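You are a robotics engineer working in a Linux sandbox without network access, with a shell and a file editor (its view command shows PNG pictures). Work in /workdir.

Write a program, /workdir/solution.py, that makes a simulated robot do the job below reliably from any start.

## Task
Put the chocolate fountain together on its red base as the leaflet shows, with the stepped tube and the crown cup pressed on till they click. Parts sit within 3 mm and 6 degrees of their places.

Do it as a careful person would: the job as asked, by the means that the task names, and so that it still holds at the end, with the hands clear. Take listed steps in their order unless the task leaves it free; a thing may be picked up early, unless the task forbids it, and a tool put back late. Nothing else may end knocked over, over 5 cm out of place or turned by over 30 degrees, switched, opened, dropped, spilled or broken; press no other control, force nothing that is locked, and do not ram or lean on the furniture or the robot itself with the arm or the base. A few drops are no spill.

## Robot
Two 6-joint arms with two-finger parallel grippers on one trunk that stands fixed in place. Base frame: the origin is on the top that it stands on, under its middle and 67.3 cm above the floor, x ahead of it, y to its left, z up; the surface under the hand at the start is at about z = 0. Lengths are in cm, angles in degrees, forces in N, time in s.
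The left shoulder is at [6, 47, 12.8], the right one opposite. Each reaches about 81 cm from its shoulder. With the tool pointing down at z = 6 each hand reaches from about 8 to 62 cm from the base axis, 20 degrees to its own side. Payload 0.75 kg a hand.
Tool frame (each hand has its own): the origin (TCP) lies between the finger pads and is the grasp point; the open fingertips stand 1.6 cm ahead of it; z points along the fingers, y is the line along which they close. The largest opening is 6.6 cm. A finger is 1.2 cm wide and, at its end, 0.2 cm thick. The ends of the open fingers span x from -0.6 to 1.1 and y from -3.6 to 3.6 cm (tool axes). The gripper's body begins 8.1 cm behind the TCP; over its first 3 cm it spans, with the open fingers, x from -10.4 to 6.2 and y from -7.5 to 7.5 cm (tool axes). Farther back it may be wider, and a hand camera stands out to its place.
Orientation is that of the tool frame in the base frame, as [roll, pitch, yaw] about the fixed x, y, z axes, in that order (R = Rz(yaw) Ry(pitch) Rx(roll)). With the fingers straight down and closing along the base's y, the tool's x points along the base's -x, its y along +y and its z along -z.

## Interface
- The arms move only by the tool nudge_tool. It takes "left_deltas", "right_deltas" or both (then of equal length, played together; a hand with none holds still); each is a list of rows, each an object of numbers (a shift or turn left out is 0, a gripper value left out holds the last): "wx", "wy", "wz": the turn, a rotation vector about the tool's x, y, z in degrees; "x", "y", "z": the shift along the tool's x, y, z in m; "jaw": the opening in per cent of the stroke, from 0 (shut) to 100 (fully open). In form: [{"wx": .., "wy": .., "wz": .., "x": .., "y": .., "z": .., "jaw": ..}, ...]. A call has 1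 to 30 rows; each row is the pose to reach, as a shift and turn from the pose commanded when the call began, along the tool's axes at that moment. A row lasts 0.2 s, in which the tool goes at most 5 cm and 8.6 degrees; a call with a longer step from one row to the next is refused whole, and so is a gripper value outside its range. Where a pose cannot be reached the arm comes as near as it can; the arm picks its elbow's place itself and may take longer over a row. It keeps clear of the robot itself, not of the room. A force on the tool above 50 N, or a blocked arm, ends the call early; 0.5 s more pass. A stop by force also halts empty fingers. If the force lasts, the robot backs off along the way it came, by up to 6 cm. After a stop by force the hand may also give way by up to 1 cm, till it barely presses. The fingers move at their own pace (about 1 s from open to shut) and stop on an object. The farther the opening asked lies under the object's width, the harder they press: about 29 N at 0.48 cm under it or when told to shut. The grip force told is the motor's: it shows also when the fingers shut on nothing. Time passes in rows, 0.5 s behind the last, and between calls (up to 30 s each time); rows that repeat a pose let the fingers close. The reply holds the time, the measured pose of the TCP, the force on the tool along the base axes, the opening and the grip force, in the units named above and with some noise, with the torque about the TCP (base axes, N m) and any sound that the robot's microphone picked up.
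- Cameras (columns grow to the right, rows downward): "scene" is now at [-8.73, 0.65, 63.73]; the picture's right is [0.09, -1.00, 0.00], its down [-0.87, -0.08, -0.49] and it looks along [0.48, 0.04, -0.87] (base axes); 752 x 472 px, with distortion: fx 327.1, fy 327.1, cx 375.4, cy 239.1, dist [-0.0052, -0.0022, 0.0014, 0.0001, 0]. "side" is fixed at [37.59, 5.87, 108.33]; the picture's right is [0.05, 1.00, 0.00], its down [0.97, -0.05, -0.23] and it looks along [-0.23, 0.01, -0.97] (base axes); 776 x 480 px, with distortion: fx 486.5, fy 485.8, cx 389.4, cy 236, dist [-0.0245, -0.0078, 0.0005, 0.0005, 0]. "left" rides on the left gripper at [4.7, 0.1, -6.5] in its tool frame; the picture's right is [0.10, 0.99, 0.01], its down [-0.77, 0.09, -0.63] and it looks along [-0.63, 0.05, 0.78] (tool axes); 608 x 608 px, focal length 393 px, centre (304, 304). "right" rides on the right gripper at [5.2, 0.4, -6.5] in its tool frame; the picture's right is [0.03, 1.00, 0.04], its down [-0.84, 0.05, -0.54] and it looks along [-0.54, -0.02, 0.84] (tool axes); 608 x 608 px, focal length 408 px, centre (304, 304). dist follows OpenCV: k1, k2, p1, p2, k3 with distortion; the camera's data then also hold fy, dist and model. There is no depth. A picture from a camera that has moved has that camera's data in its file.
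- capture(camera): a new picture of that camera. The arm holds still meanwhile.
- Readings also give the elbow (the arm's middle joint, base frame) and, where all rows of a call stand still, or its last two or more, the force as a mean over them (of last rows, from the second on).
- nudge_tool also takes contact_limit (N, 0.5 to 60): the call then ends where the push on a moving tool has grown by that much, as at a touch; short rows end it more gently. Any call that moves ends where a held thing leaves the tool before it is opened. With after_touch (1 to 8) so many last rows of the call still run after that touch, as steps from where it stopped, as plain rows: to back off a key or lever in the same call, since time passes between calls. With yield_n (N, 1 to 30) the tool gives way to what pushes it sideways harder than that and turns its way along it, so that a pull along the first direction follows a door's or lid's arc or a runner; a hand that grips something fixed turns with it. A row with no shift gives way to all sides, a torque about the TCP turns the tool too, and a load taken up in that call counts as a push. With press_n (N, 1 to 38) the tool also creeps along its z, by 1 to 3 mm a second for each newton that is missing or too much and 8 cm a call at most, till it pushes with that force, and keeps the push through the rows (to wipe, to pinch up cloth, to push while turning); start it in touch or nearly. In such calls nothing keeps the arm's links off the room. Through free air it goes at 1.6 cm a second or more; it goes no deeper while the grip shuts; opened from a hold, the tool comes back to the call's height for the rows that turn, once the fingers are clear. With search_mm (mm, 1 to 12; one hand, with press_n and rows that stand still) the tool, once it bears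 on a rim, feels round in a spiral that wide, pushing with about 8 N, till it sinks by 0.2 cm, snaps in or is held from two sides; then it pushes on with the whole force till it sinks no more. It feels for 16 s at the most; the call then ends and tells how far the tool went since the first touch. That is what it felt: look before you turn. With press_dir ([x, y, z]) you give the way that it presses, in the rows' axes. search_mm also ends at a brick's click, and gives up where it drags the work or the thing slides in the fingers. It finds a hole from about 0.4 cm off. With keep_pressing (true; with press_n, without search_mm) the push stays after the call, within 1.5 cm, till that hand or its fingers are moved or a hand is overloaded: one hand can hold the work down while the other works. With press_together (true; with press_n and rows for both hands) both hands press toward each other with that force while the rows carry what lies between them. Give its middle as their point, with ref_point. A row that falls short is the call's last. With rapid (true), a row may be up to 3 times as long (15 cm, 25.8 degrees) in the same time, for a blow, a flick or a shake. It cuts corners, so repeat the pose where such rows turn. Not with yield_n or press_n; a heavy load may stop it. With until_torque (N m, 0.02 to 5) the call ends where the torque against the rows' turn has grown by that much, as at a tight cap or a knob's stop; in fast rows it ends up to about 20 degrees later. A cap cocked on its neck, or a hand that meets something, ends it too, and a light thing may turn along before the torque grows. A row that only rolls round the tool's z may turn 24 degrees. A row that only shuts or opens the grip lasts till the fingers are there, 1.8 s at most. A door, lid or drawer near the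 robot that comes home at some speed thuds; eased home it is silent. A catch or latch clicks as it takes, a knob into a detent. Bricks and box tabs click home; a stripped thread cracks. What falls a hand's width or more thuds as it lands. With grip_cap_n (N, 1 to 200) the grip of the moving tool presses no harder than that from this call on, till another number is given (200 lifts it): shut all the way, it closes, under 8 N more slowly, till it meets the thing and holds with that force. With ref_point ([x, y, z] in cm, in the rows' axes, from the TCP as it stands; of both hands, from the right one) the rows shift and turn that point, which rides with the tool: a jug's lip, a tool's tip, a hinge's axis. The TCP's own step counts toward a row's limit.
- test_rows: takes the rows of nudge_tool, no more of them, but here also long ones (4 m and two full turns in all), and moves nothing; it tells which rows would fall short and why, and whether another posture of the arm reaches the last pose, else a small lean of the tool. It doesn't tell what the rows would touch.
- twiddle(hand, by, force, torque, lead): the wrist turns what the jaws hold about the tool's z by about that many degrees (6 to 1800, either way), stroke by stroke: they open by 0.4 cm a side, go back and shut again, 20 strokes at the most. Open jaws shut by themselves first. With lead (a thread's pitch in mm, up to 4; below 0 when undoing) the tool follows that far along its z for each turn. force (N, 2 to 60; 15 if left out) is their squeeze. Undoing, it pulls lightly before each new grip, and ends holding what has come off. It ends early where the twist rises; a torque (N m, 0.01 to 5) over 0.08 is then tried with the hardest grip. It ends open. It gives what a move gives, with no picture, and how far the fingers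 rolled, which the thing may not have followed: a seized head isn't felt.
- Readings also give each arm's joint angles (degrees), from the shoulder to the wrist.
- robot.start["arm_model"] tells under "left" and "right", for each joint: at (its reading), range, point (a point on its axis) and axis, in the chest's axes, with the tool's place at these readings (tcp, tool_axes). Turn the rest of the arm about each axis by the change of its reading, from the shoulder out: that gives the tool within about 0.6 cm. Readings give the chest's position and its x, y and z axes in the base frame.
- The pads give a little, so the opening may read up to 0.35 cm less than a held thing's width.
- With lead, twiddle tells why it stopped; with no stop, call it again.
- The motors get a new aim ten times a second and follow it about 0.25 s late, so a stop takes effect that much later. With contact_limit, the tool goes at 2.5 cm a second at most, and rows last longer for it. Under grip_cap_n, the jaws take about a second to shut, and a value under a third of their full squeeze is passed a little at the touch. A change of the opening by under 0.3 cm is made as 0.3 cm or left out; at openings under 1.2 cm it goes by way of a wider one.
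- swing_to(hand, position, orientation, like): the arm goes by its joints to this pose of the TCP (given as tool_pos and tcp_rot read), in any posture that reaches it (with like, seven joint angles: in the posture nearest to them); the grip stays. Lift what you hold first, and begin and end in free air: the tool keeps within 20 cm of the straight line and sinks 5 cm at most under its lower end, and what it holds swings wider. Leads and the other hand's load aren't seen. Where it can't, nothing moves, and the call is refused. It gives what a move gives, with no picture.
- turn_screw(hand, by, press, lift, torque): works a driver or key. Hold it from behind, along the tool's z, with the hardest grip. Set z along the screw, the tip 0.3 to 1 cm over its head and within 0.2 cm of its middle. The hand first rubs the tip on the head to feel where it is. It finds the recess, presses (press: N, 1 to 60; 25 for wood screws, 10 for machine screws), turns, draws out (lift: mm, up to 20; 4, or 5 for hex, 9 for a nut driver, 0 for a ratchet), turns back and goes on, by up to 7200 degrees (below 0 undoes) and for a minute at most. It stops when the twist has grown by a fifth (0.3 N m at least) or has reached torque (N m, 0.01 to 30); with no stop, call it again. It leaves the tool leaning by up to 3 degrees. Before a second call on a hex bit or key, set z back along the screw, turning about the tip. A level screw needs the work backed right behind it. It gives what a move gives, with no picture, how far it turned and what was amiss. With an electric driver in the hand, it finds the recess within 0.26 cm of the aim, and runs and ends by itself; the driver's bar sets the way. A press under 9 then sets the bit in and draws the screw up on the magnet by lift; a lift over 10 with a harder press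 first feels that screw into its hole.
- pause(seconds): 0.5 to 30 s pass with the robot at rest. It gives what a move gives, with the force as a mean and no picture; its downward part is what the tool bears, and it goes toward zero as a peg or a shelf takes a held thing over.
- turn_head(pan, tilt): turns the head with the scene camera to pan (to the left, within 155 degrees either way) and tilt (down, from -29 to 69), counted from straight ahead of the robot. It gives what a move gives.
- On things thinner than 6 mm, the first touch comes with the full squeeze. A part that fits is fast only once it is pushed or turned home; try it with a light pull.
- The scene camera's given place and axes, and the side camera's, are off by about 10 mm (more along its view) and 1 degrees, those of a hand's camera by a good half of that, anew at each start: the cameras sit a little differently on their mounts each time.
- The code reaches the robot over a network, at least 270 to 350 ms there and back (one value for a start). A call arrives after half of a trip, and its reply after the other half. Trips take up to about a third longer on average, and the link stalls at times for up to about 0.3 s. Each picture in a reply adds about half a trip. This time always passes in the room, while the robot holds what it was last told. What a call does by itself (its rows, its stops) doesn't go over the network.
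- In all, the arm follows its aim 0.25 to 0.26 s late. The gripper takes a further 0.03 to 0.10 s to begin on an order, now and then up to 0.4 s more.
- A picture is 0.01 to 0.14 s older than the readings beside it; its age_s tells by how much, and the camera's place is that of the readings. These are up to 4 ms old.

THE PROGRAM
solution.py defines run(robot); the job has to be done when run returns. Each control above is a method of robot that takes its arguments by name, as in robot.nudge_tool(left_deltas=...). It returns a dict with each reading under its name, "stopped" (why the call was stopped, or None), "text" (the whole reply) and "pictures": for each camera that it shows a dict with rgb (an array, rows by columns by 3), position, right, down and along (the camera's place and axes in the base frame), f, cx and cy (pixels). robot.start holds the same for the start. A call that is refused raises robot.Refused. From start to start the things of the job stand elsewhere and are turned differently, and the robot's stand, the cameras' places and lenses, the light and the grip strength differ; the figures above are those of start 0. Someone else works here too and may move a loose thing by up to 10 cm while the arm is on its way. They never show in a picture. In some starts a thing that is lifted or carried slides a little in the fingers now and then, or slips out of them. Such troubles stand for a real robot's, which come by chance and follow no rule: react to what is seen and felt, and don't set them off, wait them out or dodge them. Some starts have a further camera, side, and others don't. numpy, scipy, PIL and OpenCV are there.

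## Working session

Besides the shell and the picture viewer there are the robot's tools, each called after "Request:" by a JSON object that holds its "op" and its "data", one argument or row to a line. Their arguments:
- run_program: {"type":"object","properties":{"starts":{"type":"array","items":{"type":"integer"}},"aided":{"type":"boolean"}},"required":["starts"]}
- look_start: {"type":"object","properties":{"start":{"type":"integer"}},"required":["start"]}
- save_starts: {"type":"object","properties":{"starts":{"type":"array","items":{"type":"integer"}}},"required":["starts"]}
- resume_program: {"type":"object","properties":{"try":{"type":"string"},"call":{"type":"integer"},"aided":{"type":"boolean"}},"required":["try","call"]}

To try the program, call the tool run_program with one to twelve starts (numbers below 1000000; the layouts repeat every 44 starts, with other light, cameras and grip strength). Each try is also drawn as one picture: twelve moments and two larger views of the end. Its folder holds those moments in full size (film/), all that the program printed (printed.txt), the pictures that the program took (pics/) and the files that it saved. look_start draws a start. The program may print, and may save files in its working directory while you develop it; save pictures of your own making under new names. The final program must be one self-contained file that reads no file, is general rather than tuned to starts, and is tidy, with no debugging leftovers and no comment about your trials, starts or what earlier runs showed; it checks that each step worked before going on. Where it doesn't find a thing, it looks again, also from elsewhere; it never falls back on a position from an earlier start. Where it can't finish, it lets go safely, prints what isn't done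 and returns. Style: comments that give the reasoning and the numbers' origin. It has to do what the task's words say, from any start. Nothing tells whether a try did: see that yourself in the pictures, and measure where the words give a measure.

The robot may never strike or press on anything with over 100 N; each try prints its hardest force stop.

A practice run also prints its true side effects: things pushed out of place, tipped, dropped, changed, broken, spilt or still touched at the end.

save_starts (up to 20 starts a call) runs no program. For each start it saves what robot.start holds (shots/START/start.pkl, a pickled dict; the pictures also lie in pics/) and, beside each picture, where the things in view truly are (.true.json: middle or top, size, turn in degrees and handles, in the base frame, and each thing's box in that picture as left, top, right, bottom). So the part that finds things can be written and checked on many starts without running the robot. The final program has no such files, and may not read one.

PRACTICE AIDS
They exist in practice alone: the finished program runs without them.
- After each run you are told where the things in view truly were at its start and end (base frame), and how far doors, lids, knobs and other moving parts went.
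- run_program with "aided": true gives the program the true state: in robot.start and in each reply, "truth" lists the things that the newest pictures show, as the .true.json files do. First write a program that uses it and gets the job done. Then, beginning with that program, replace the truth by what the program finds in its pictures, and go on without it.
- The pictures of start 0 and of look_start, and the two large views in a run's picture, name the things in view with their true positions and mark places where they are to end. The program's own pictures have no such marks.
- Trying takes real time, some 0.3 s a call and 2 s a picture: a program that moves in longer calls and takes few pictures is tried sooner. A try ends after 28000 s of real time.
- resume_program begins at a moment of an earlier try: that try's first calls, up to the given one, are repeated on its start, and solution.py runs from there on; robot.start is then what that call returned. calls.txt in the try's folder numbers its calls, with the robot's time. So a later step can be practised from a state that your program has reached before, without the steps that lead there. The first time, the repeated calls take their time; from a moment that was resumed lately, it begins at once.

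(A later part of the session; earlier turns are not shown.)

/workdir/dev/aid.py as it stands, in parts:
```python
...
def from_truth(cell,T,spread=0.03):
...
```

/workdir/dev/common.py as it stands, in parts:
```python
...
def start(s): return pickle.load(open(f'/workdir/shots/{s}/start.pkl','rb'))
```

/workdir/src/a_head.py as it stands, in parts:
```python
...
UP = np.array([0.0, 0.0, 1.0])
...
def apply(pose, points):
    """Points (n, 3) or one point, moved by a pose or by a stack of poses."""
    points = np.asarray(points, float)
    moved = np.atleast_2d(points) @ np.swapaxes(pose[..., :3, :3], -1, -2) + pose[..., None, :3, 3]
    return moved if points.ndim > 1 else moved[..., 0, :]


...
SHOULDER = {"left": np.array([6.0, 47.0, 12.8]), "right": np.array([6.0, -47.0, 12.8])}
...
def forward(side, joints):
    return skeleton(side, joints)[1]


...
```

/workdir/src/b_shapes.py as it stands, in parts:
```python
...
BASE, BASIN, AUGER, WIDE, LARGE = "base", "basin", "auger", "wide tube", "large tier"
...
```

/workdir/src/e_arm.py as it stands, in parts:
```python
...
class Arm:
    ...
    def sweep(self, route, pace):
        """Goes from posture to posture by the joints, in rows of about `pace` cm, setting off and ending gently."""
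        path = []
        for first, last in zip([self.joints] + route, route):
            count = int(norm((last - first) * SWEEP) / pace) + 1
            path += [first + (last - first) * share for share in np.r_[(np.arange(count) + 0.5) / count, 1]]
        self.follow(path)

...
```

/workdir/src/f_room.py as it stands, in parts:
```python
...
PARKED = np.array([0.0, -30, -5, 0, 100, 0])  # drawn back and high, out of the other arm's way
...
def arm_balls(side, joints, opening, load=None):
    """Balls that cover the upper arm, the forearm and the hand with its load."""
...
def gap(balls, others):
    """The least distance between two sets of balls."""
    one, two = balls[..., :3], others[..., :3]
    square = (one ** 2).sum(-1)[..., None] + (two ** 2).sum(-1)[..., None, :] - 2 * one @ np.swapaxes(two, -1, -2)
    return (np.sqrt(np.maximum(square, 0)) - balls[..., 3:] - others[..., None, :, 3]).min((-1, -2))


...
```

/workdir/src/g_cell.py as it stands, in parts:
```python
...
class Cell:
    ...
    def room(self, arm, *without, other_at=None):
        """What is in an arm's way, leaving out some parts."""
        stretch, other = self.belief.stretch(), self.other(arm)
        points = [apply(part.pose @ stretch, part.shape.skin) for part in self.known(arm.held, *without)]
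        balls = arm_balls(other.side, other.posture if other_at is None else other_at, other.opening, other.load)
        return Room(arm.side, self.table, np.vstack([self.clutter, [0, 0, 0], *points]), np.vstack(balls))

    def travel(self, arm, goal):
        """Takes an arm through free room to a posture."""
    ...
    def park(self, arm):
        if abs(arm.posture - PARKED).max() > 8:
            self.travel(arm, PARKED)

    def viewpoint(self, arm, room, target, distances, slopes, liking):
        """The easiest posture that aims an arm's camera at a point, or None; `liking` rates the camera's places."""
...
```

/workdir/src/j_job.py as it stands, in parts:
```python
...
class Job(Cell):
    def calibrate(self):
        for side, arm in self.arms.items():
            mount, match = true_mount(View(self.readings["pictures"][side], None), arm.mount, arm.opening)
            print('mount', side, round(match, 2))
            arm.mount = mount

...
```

```bash
cd /workdir && for f in dev/build.sh dev/harness.py dev/aid.py dev/run0.py dev/replay.py dev/load.py dev/data.py dev/common.py dev/mont.py; do echo "#### $f"; cat $f; done; ls runs; ls runs/017_start31 runs/017_start31/pics | head -40
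```

```text
#### dev/build.sh
#!/bin/bash
# usage: build.sh [extra files appended after src]
cd /workdir; cat src/*.py "$@" > solution.py; python3 -m py_compile solution.py
#### dev/harness.py


# ---- development harness: records every call for offline replay
import pickle as _pk, time as _tm, traceback as _tb
class _Rec:
    def __init__(s,robot):
        s._r=robot;s.start=robot.start;s.Refused=robot.Refused;s.calls=[('start',{},s._slim(robot.start))];s.truth={t['name']:t for t in robot.start.get('truth',[])}
    def _slim(s,r):
        r=dict(r)
        if 'pictures' in r: r['pictures']={c:{**p,'rgb':(p['rgb'].shape,int(p['rgb'].astype(np.int64).sum()))} for c,p in r['pictures'].items()}
        return r
    def __getattr__(s,n):
        def f(**k):
            try: r=getattr(s._r,n)(**k)
            except s.Refused as e:
                s.calls.append((n,k,str(e)));raise
            s.truth.update({t['name']:t for t in r.get('truth') or []})
            s.calls.append((n,k,s._slim(r)));return r
        return f
_run=run
def run(robot):
    import sys
    rec=_Rec(robot);t=_tm.time();c=_tm.process_time();out=sys.stdout;sys.stdout=open('log.txt','w')
    try: _run(rec)
    except Exception: print(_tb.format_exc());print('! CRASH',_tb.format_exc().splitlines()[-1])
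    finally:
        sys.stdout.close();sys.stdout=out
        print(*[l for l in open('log.txt') if l[0]=='!'][-12:],sep='',end='')
        _pk.dump(rec.calls,open('calls.pkl','wb'));print('real',round(_tm.time()-t),'cpu',round(_tm.process_time()-c))
#### dev/aid.py
NAMES=dict(zip([BASE,BASIN,AUGER,WIDE,LARGE,STEPPED,MIDDLE,SMALL,CROWN,GUIDE],['fountain base','steel basin','auger','wide tower tube','large tier','stepped tower tube','middle tier','small tier','crown cup','auger guide']))
def true_pose(t):
    return shift(t['centre'])@turn(Z,t['yaw'])@turn(Y,t['tilt'])@lift(-t['size'][2]/2)
def from_truth(cell,T,spread=0.03):
    b=cell.belief;have=[n for n in NAMES if NAMES[n] in T]
    b.renew(b.size,[.004,.004]);b.renew(b.table,[0,0,.03,0,0,0])
    b.mean[b.size]=sum(T[NAMES[n]]['size'][0] for n in have)/sum(2*SHAPES[n].radius for n in have),sum(T[NAMES[n]]['size'][2] for n in have)/sum(SHAPES[n].height for n in have)
    b.mean[b.table][2]=z=np.mean([T[NAMES[n]]['foot_top_z'][0] for n in have if n not in(AUGER,STEPPED)])
    for n in have: cell.parts[n].put(None,lift(-z)@true_pose(T[NAMES[n]]),[spread,spread,.03,.003,.003,.03 if n==AUGER else 0])
    pts=[]
    for n,t in T.items():
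        if n not in NAMES.values() and n!='drying peg':
            g=np.stack(np.meshgrid(*[np.linspace(-d/2,d/2,int(d/1.5)+2) for d in t['size']]),-1).reshape(-1,3)
            pts.append(apply(shift(t['centre'])@turn(Z,t['yaw']),g))
    if pts: cell.clutter=np.vstack(pts)
#### dev/run0.py
np.set_printoptions(precision=2,suppress=True,linewidth=200)
_m=Cell.measure
def _measure(self,view,*parts):
    out=[];seen=[]
    for p in parts:
        f=self.fit(view,p)
        if f.good: f.accept();seen.append(p)
        if f.score is not None:
            t=self.robot.truth.get(NAMES[p.name]);e=''
            if t and p is parts[0]: e=f" err{apply(p.pose,UP*p.height/2)-t['centre']-(apply(self.parts[BASE].pose,UP*self.parts[BASE].height/2)-self.robot.truth['fountain base']['centre'])} tilt{t['tilt']}/{lean(p.pose):.1f}"+(f" hand{self.belief.mean[p.block]*[1,1,1,57,57,57]}" if isinstance(p.support,Arm) else '')
            out.append(f'{p.name[:5]} {f.score:.2f}'+e)
    print('   #',len(self.robot.calls)-1,self.robot.calls[-1][1].get('camera','')[:1],' '.join(out))
    return seen
Cell.measure=_measure
def run(robot):
    j=Job(robot);j.calibrate()
    from_truth(j,robot.truth,.05)
    V=[]
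    for a in j.arms.values():
        s=-np.sign(SHOULDER[a.side][Y])
        for q in ([30,8,-30,0,72,165],[90,-22,-15,0,72,165],[45,-22,-15,0,72,165],[0,-22,-15,0,72,165]):
            j.travel(a,np.array(q,float)*[s,1,1,1,1,1]);V.append(j.look(a.side))
        j.park(a)
    for pan in(-30,30,0):
        robot.turn_head(pan=pan,tilt=58);V.append(j.look('scene'))
    from_truth(j,robot.truth,.3)
    for v in V: _m(j,v,*j.known())
    for n in list(SEATS)[:UPTO]:
      for k in range(3):
        acc=j.plan(j.parts[n]);ease,arm,grip=acc[:3];print('==',n,arm.side,grip.slope,round(ease,2))
        try:
            j.park(j.other(arm));j.pick(arm,grip,acc);j.place(arm,grip);break
        except Trouble as t:
            print('!',len(robot.calls),t)
            if arm.held and arm.opening>.3: return
            arm.held=None;j.parts[n].forget();j.park(arm);robot.capture(camera='scene')
            j.parts[n].put(None,lift(-j.table)@true_pose(robot.truth[NAMES[n]]),[.2,.2,.2,.02,.02,.02])
UPTO=9
#### dev/replay.py
"""replay.py RUN [calls to draw...] [-c use current solution.py] [-p print] [-r raw] [-sX scale]: replays a recorded run, draws fits to v/m.png"""
import sys,glob,pickle,os,io,contextlib,cv2,numpy as np
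def rundir(r):
    r,_,s=str(r).partition('.');return glob.glob(f'/workdir/runs/{int(r):03d}_'+(f'start{s}' if s else '*'))[0]
class Done(BaseException): pass
class Fake:
    class Refused(Exception): pass
    def __init__(s,d,upto=10**9):
        s.rec=pickle.load(open(d+'/calls.pkl','rb'));s.upto=upto
        c='/tmp/sums_'+os.path.basename(d)
        if not os.path.exists(c): pickle.dump({int(cv2.imread(f).astype(np.int64).sum()):f for f in glob.glob(d+'/pics/*.png')},open(c,'wb'))
        s.files=pickle.load(open(c,'rb'));s.start=s.fat(s.rec[0][2]);s.calls=s.rec[:1]
        s.truth={t['name']:t for t in s.start.get('truth') or []}
    def fat(s,r):
        r=dict(r)
        if 'pictures' in r: r['pictures']={c:{**p,'rgb':cv2.imread(s.files[p['rgb'][1]])[...,::-1].copy()} for c,p in r['pictures'].items()}
        return r
    def __getattr__(s,n):
        def f(**k):
            i=len(s.calls)
            if i>=len(s.rec) or i>s.upto: raise Done
            m,kk,r=s.rec[i]
            if m!=n or kk.get('camera')!=k.get('camera'): print('DIVERGED at',i,m,n,file=sys.stderr);raise Done
            s.calls.append(s.rec[i])
            if isinstance(r,str): raise s.Refused(r)
            s.truth.update({t['name']:t for t in r.get('truth') or []})
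            return s.fat(r)
        return f
def load(path):
    G={'__name__':'sol'};exec(compile(open(path).read().split('# ---- development harness')[0],path,'exec'),G);return G
def sheet(ims,scale,out='/workdir/v/m.png',cols=None):
    ims=[cv2.resize(i,None,fx=scale,fy=scale,interpolation=cv2.INTER_AREA) for i in ims]
    h=max(i.shape[0] for i in ims);w=max(i.shape[1] for i in ims);cols=cols or min(len(ims),max(1,1850//w))
    M=np.zeros((-(-len(ims)//cols)*h,cols*w,3),np.uint8)
    for k,i in enumerate(ims): r,c=divmod(k,cols);M[r*h:r*h+i.shape[0],c*w:c*w+i.shape[1]]=i
    cv2.imwrite(out,M)
if __name__=='__main__':
    os.system('rm -f /workdir/v/m.png')
    a=sys.argv[1:];d=rundir(a[0]);want=[int(x) for x in a[1:] if x.isdigit()]
    sc=float(next((x[2:] for x in a if x.startswith('-s')),1 if len(want)<=3 else .75))
    G=load('/workdir/solution.py' if '-c' in a else d+'/solution.py');R=Fake(d,max(want) if want else 10**9)
    ims={i:next(iter(R.fat(R.rec[i][2])['pictures'].values()))['rgb'][...,::-1].copy() for i in want};lab={i:str(i) for i in want}
    init=G['Fit'].__init__
    def hook(f,*x,**k):
        init(f,*x,**k);i=len(R.calls)-1
        if i in ims and f.score is not None:
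            for u in f.pixels: cv2.circle(ims[i],tuple((u*16).round().astype(int).tolist()),12,(0,255,0) if f.good else (0,0,255),-1,cv2.LINE_AA,4)
            lab[i]+=f' {f.part.name[:4]} {f.score:.2f}'
    G['Fit'].__init__=hook
    if '-r' not in a:
        with contextlib.redirect_stdout(sys.stdout if '-p' in a else io.StringIO()):
            try: G['run'](R)
            except Done: pass
            except Exception as e: print(repr(e),file=sys.stderr)
    for i in want: cv2.putText(ims[i],lab[i],(4,20),0,.6,(0,0,0),4);cv2.putText(ims[i],lab[i],(4,20),0,.6,(0,255,255),2)
    if want: sheet([ims[i] for i in want],sc)
#### dev/load.py
import glob,sys
sys.path.insert(0,'/workdir/dev')
for _f in sorted(glob.glob('/workdir/src/*.py')): exec(compile(open(_f).read(),_f,'exec'))
from common import *
NAMES=dict(zip([BASE,BASIN,AUGER,WIDE,LARGE,STEPPED,MIDDLE,SMALL,CROWN,GUIDE],PARTS))
#### dev/data.py
from load import *
from replay import Fake,rundir,sheet
exec(open('/workdir/dev/aid.py').read())
S10=[35,0,3,6,9,11,12,23,25,29,40,42]
def views(run):
    """a Job fed with a recorded run, its views (camera,view) and the truth"""
    R=Fake(rundir(run));j=Job(R);V=[];T=dict(R.truth);best={}
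    for side,a in j.arms.items():
        for n,k,r in R.rec:
            if isinstance(r,dict) and side in r.get('pictures',{}):
                m,q=true_mount(View(R.fat(r)['pictures'][side],None),a.mount,a.opening)
                if q>.7: a.mount=m;break
    for n,k,r in R.rec[1:]:
        if isinstance(r,str): continue
        T.update({t['name']:t for t in r.get('truth') or []})
        if n=='capture': V.append((k['camera'],j.look(k['camera'],R.fat(r)['pictures'][k['camera']])))
        else:
            for a in j.arms.values(): a.note(r)
    return j,V,T
def draw(im,f,r=10):
    for u in f.pixels: cv2.circle(im,tuple((u*16).round().astype(int).tolist()),r,(0,255,0) if f.good else (0,0,255),-1,cv2.LINE_AA,4)
def bgr(v): return v.rgb[...,::-1].astype(np.uint8).copy()
#### dev/common.py
import json,glob,pickle,numpy as np
np.set_printoptions(precision=3,suppress=True,linewidth=200)
PARTS=['fountain base','steel basin','auger','wide tower tube','large tier','stepped tower tube','middle tier','small tier','crown cup','auger guide']
def truth(s):
    th={}
    for f in glob.glob(f'/workdir/shots/{s}/pics/*.true.json'):
        for t in json.load(open(f))['things']: th[t['name']]=t
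    return th
def start(s): return pickle.load(open(f'/workdir/shots/{s}/start.pkl','rb'))
#### dev/mont.py
import sys,cv2,numpy as np
out=sys.argv[1];cols=int(sys.argv[2]);sc=float(sys.argv[3]);fs=sys.argv[4:]
ims=[cv2.imread(f) for f in fs]
ims=[cv2.resize(i,None,fx=sc,fy=sc,interpolation=cv2.INTER_AREA if sc<1 else cv2.INTER_CUBIC) for i in ims]
h=max(i.shape[0] for i in ims);w=max(i.shape[1] for i in ims)
rows=(len(ims)+cols-1)//cols
M=np.zeros((rows*h,cols*w,3),np.uint8)
for k,(i,f) in enumerate(zip(ims,fs)):
    r,c=divmod(k,cols);M[r*h:r*h+i.shape[0],c*w:c*w+i.shape[1]]=i
    cv2.putText(M,'/'.join(f.split('/')[-3:]).replace('/pics',''),(c*w+3,r*h+12),0,0.4,(0,255,255),1)
cv2.imwrite(out,M)
002_start1
005_start35
006_start35
007_start35
008_start35
009_start35
010_start0
010_start11
010_start12
010_start23
010_start25
010_start29
010_start3
010_start35
010_start40
010_start42
010_start6
010_start9
011_start35
012_start35
013_start18
013_start31
014_start31
015_start31
016_start31
017_start31
runs/017_start31:
calls.pkl
calls.txt
film
film.png
log.txt
pics
printed.txt
solution.py

runs/017_start31/pics:
000_left.json
000_left.png
000_right.json
000_right.png
000_scene.json
000_scene.png
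000_side.json
000_side.png
004_left.json
004_left.png
008_left.json
008_left.png
010_left.json
010_left.png
013_left.json
013_left.png
019_right.json
019_right.png
022_right.json
022_right.png
024_right.json
024_right.png
027_right.json
027_right.png
032_scene.json
032_scene.png
034_scene.json
034_scene.png
036_scene.json
```

```bash
cd /workdir && P=runs/017_start31/pics; python3 dev/mont.py v/m.png 4 0.62 $P/004_left.png $P/008_left.png $P/010_left.png $P/013_left.png $P/019_right.png $P/022_right.png $P/024_right.png $P/027_right.png $P/032_scene.png $P/034_scene.png $P/036_scene.png $P/000_scene.png
```

```text
(no output)
```

View /workdir/v/m.png

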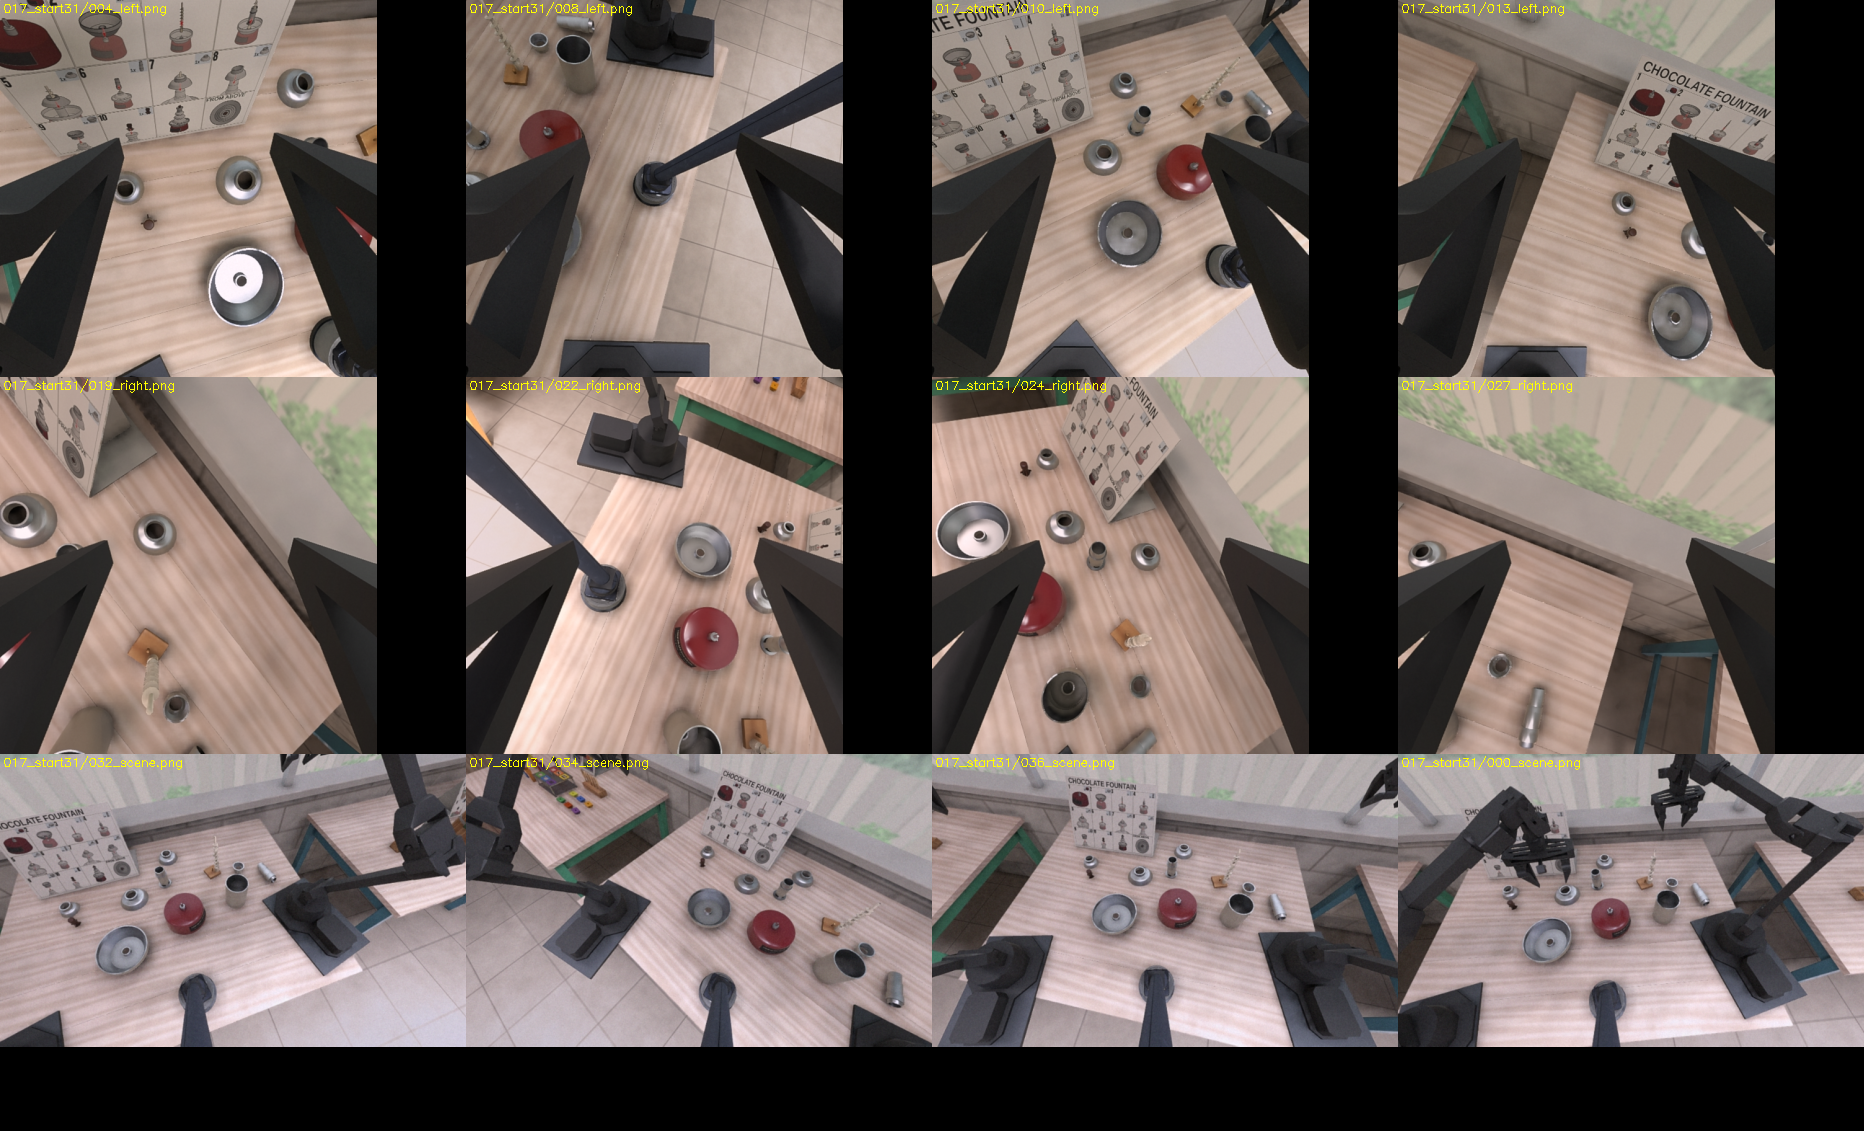

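```bash
cd /workdir && python3 - <<'E'
import cv2,numpy as np
ims=[]
for s in range(0,44):
    im=cv2.imread(f'shots/{s}/pics/000_scene.png')[20:440,90:680]
    im=cv2.resize(im,None,fx=.52,fy=.52,interpolation=cv2.INTER_AREA);cv2.putText(im,str(s),(3,14),0,.5,(0,255,255),2);ims.append(im)
ims=ims[:30]
M=np.vstack([np.hstack(ims[r*6:r*6+6]) for r in range(5)])
cv2.imwrite('v/m.png',M);print(M.shape)
E
```

```text
(1090, 1842, 3)
```

View /workdir/v/m.png

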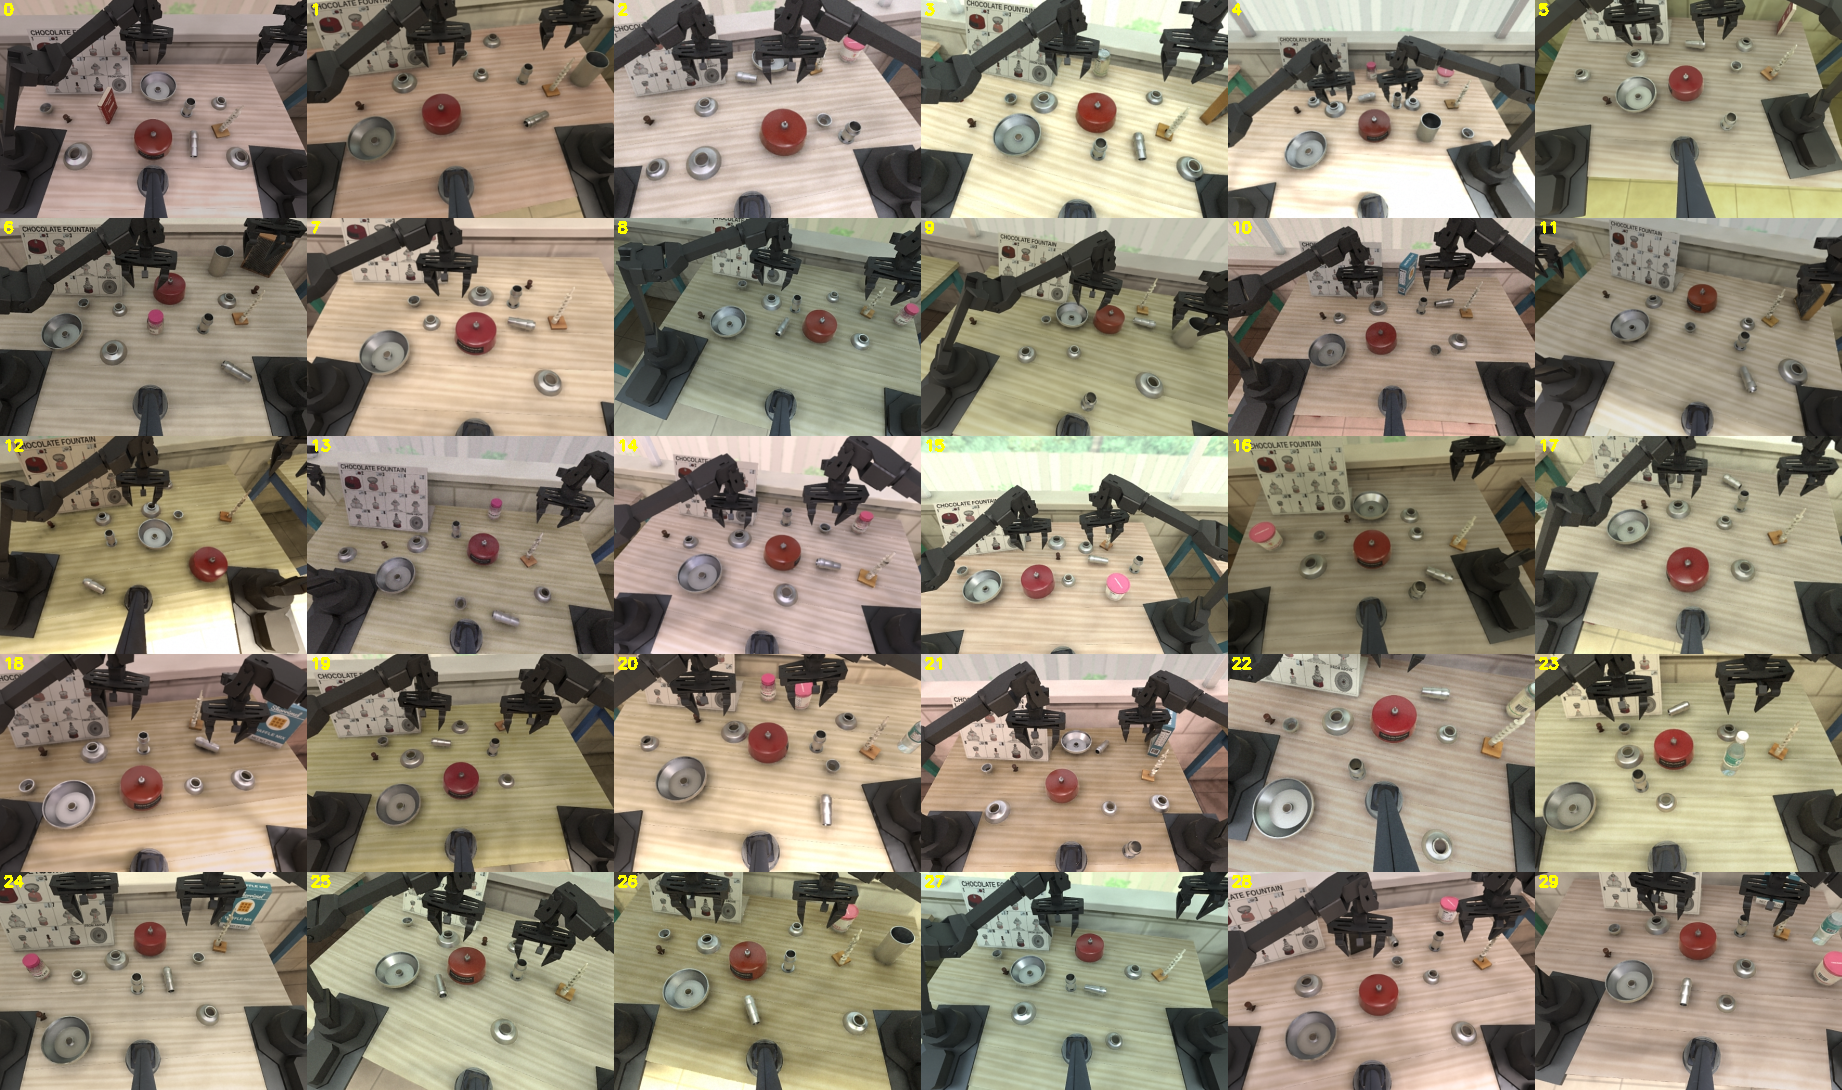

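```bash
cd /workdir && cat > dev/run2.py <<'E'
def run(robot):
    j=Job(robot);j.calibrate()
    for a in j.arms.values():
        a.sweep([np.where([1,0,0,1,0,1],a.joints,PARKED)],3.5)
    for a in j.arms.values(): j.park(a)
    for a in j.arms.values():
        s=-np.sign(SHOULDER[a.side][Y])
        for q in [[w,8,-30,0,72,165] for w in(-5,30,65)]+[[w,-22,-15,0,72,165] for w in(95,60,25,-10)]:
            j.travel(a,np.array(q,float)*[s,1,1,1,1,1]);robot.capture(camera=a.side)
        j.park(a)
    for pan in(-30,30,0):
        robot.turn_head(pan=pan,tilt=58);robot.capture(camera='scene')
    from_truth(j,robot.truth,.3)
    t=apply(j.parts[BASE].pose,UP*j.parts[BASE].height)
    for a in list(j.arms.values())[::-1]:
        g=j.viewpoint(a,j.room(a),t,(16,),(70,80,88),lambda p:(p-t)[:,2]/16)
        if g is not None: j.travel(a,g);robot.capture(camera=a.side);break
E
python3 - <<'E'
import sys;sys.path.insert(0,'dev')
from load import *
worst=9
for s in range(60):
    class R: start=start(s)
    j=Job(R)
    for a in j.arms.values():
        q=np.linspace(a.joints,np.where([1,0,0,1,0,1],a.joints,PARKED),30)
        z=forward(a.side,q)[:,2,3]
        r=norm(forward(a.side,q)[:,:2,3]-SHOULDER[a.side][:2],axis=1)
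        if (z-z[0]).min()<-.01 or (r-r[0]).max()>.5 or s<2: print(s,a.side,a.joints.round(),z[::5].round(),r[::5].round())
    l,r=j.arms.values()
    g=gap(np.vstack(arm_balls('left',l.joints,6.6)),np.vstack(arm_balls('right',r.joints,6.6)));worst=min(worst,g)
print(worst)
E
dev/build.sh dev/aid.py dev/run2.py dev/harness.py
```

```text
0 left [-55.  38. -58.   0. 112. -55.] [24. 29. 34. 37. 40. 41.] [51. 47. 43. 38. 33. 27.]
0 right [20. -3.  2. -0. 92. 20.] [24. 27. 30. 33. 36. 39.] [34. 33. 31. 30. 28. 25.]
1 left [-64.  38. -57.   0. 110. -63.] [23. 29. 33. 37. 39. 41.] [51. 48. 43. 38. 33. 27.]
1 right [29. -8.  9. -0. 90. 29.] [23. 26. 30. 33. 36. 39.] [31. 31. 30. 28. 27. 25.]
56 right [ 26. -23.  17.   0.  97.  26.] [26. 28. 31. 34. 36. 39.] [23. 24. 24. 24. 24. 24.]
6.038464811291388
```

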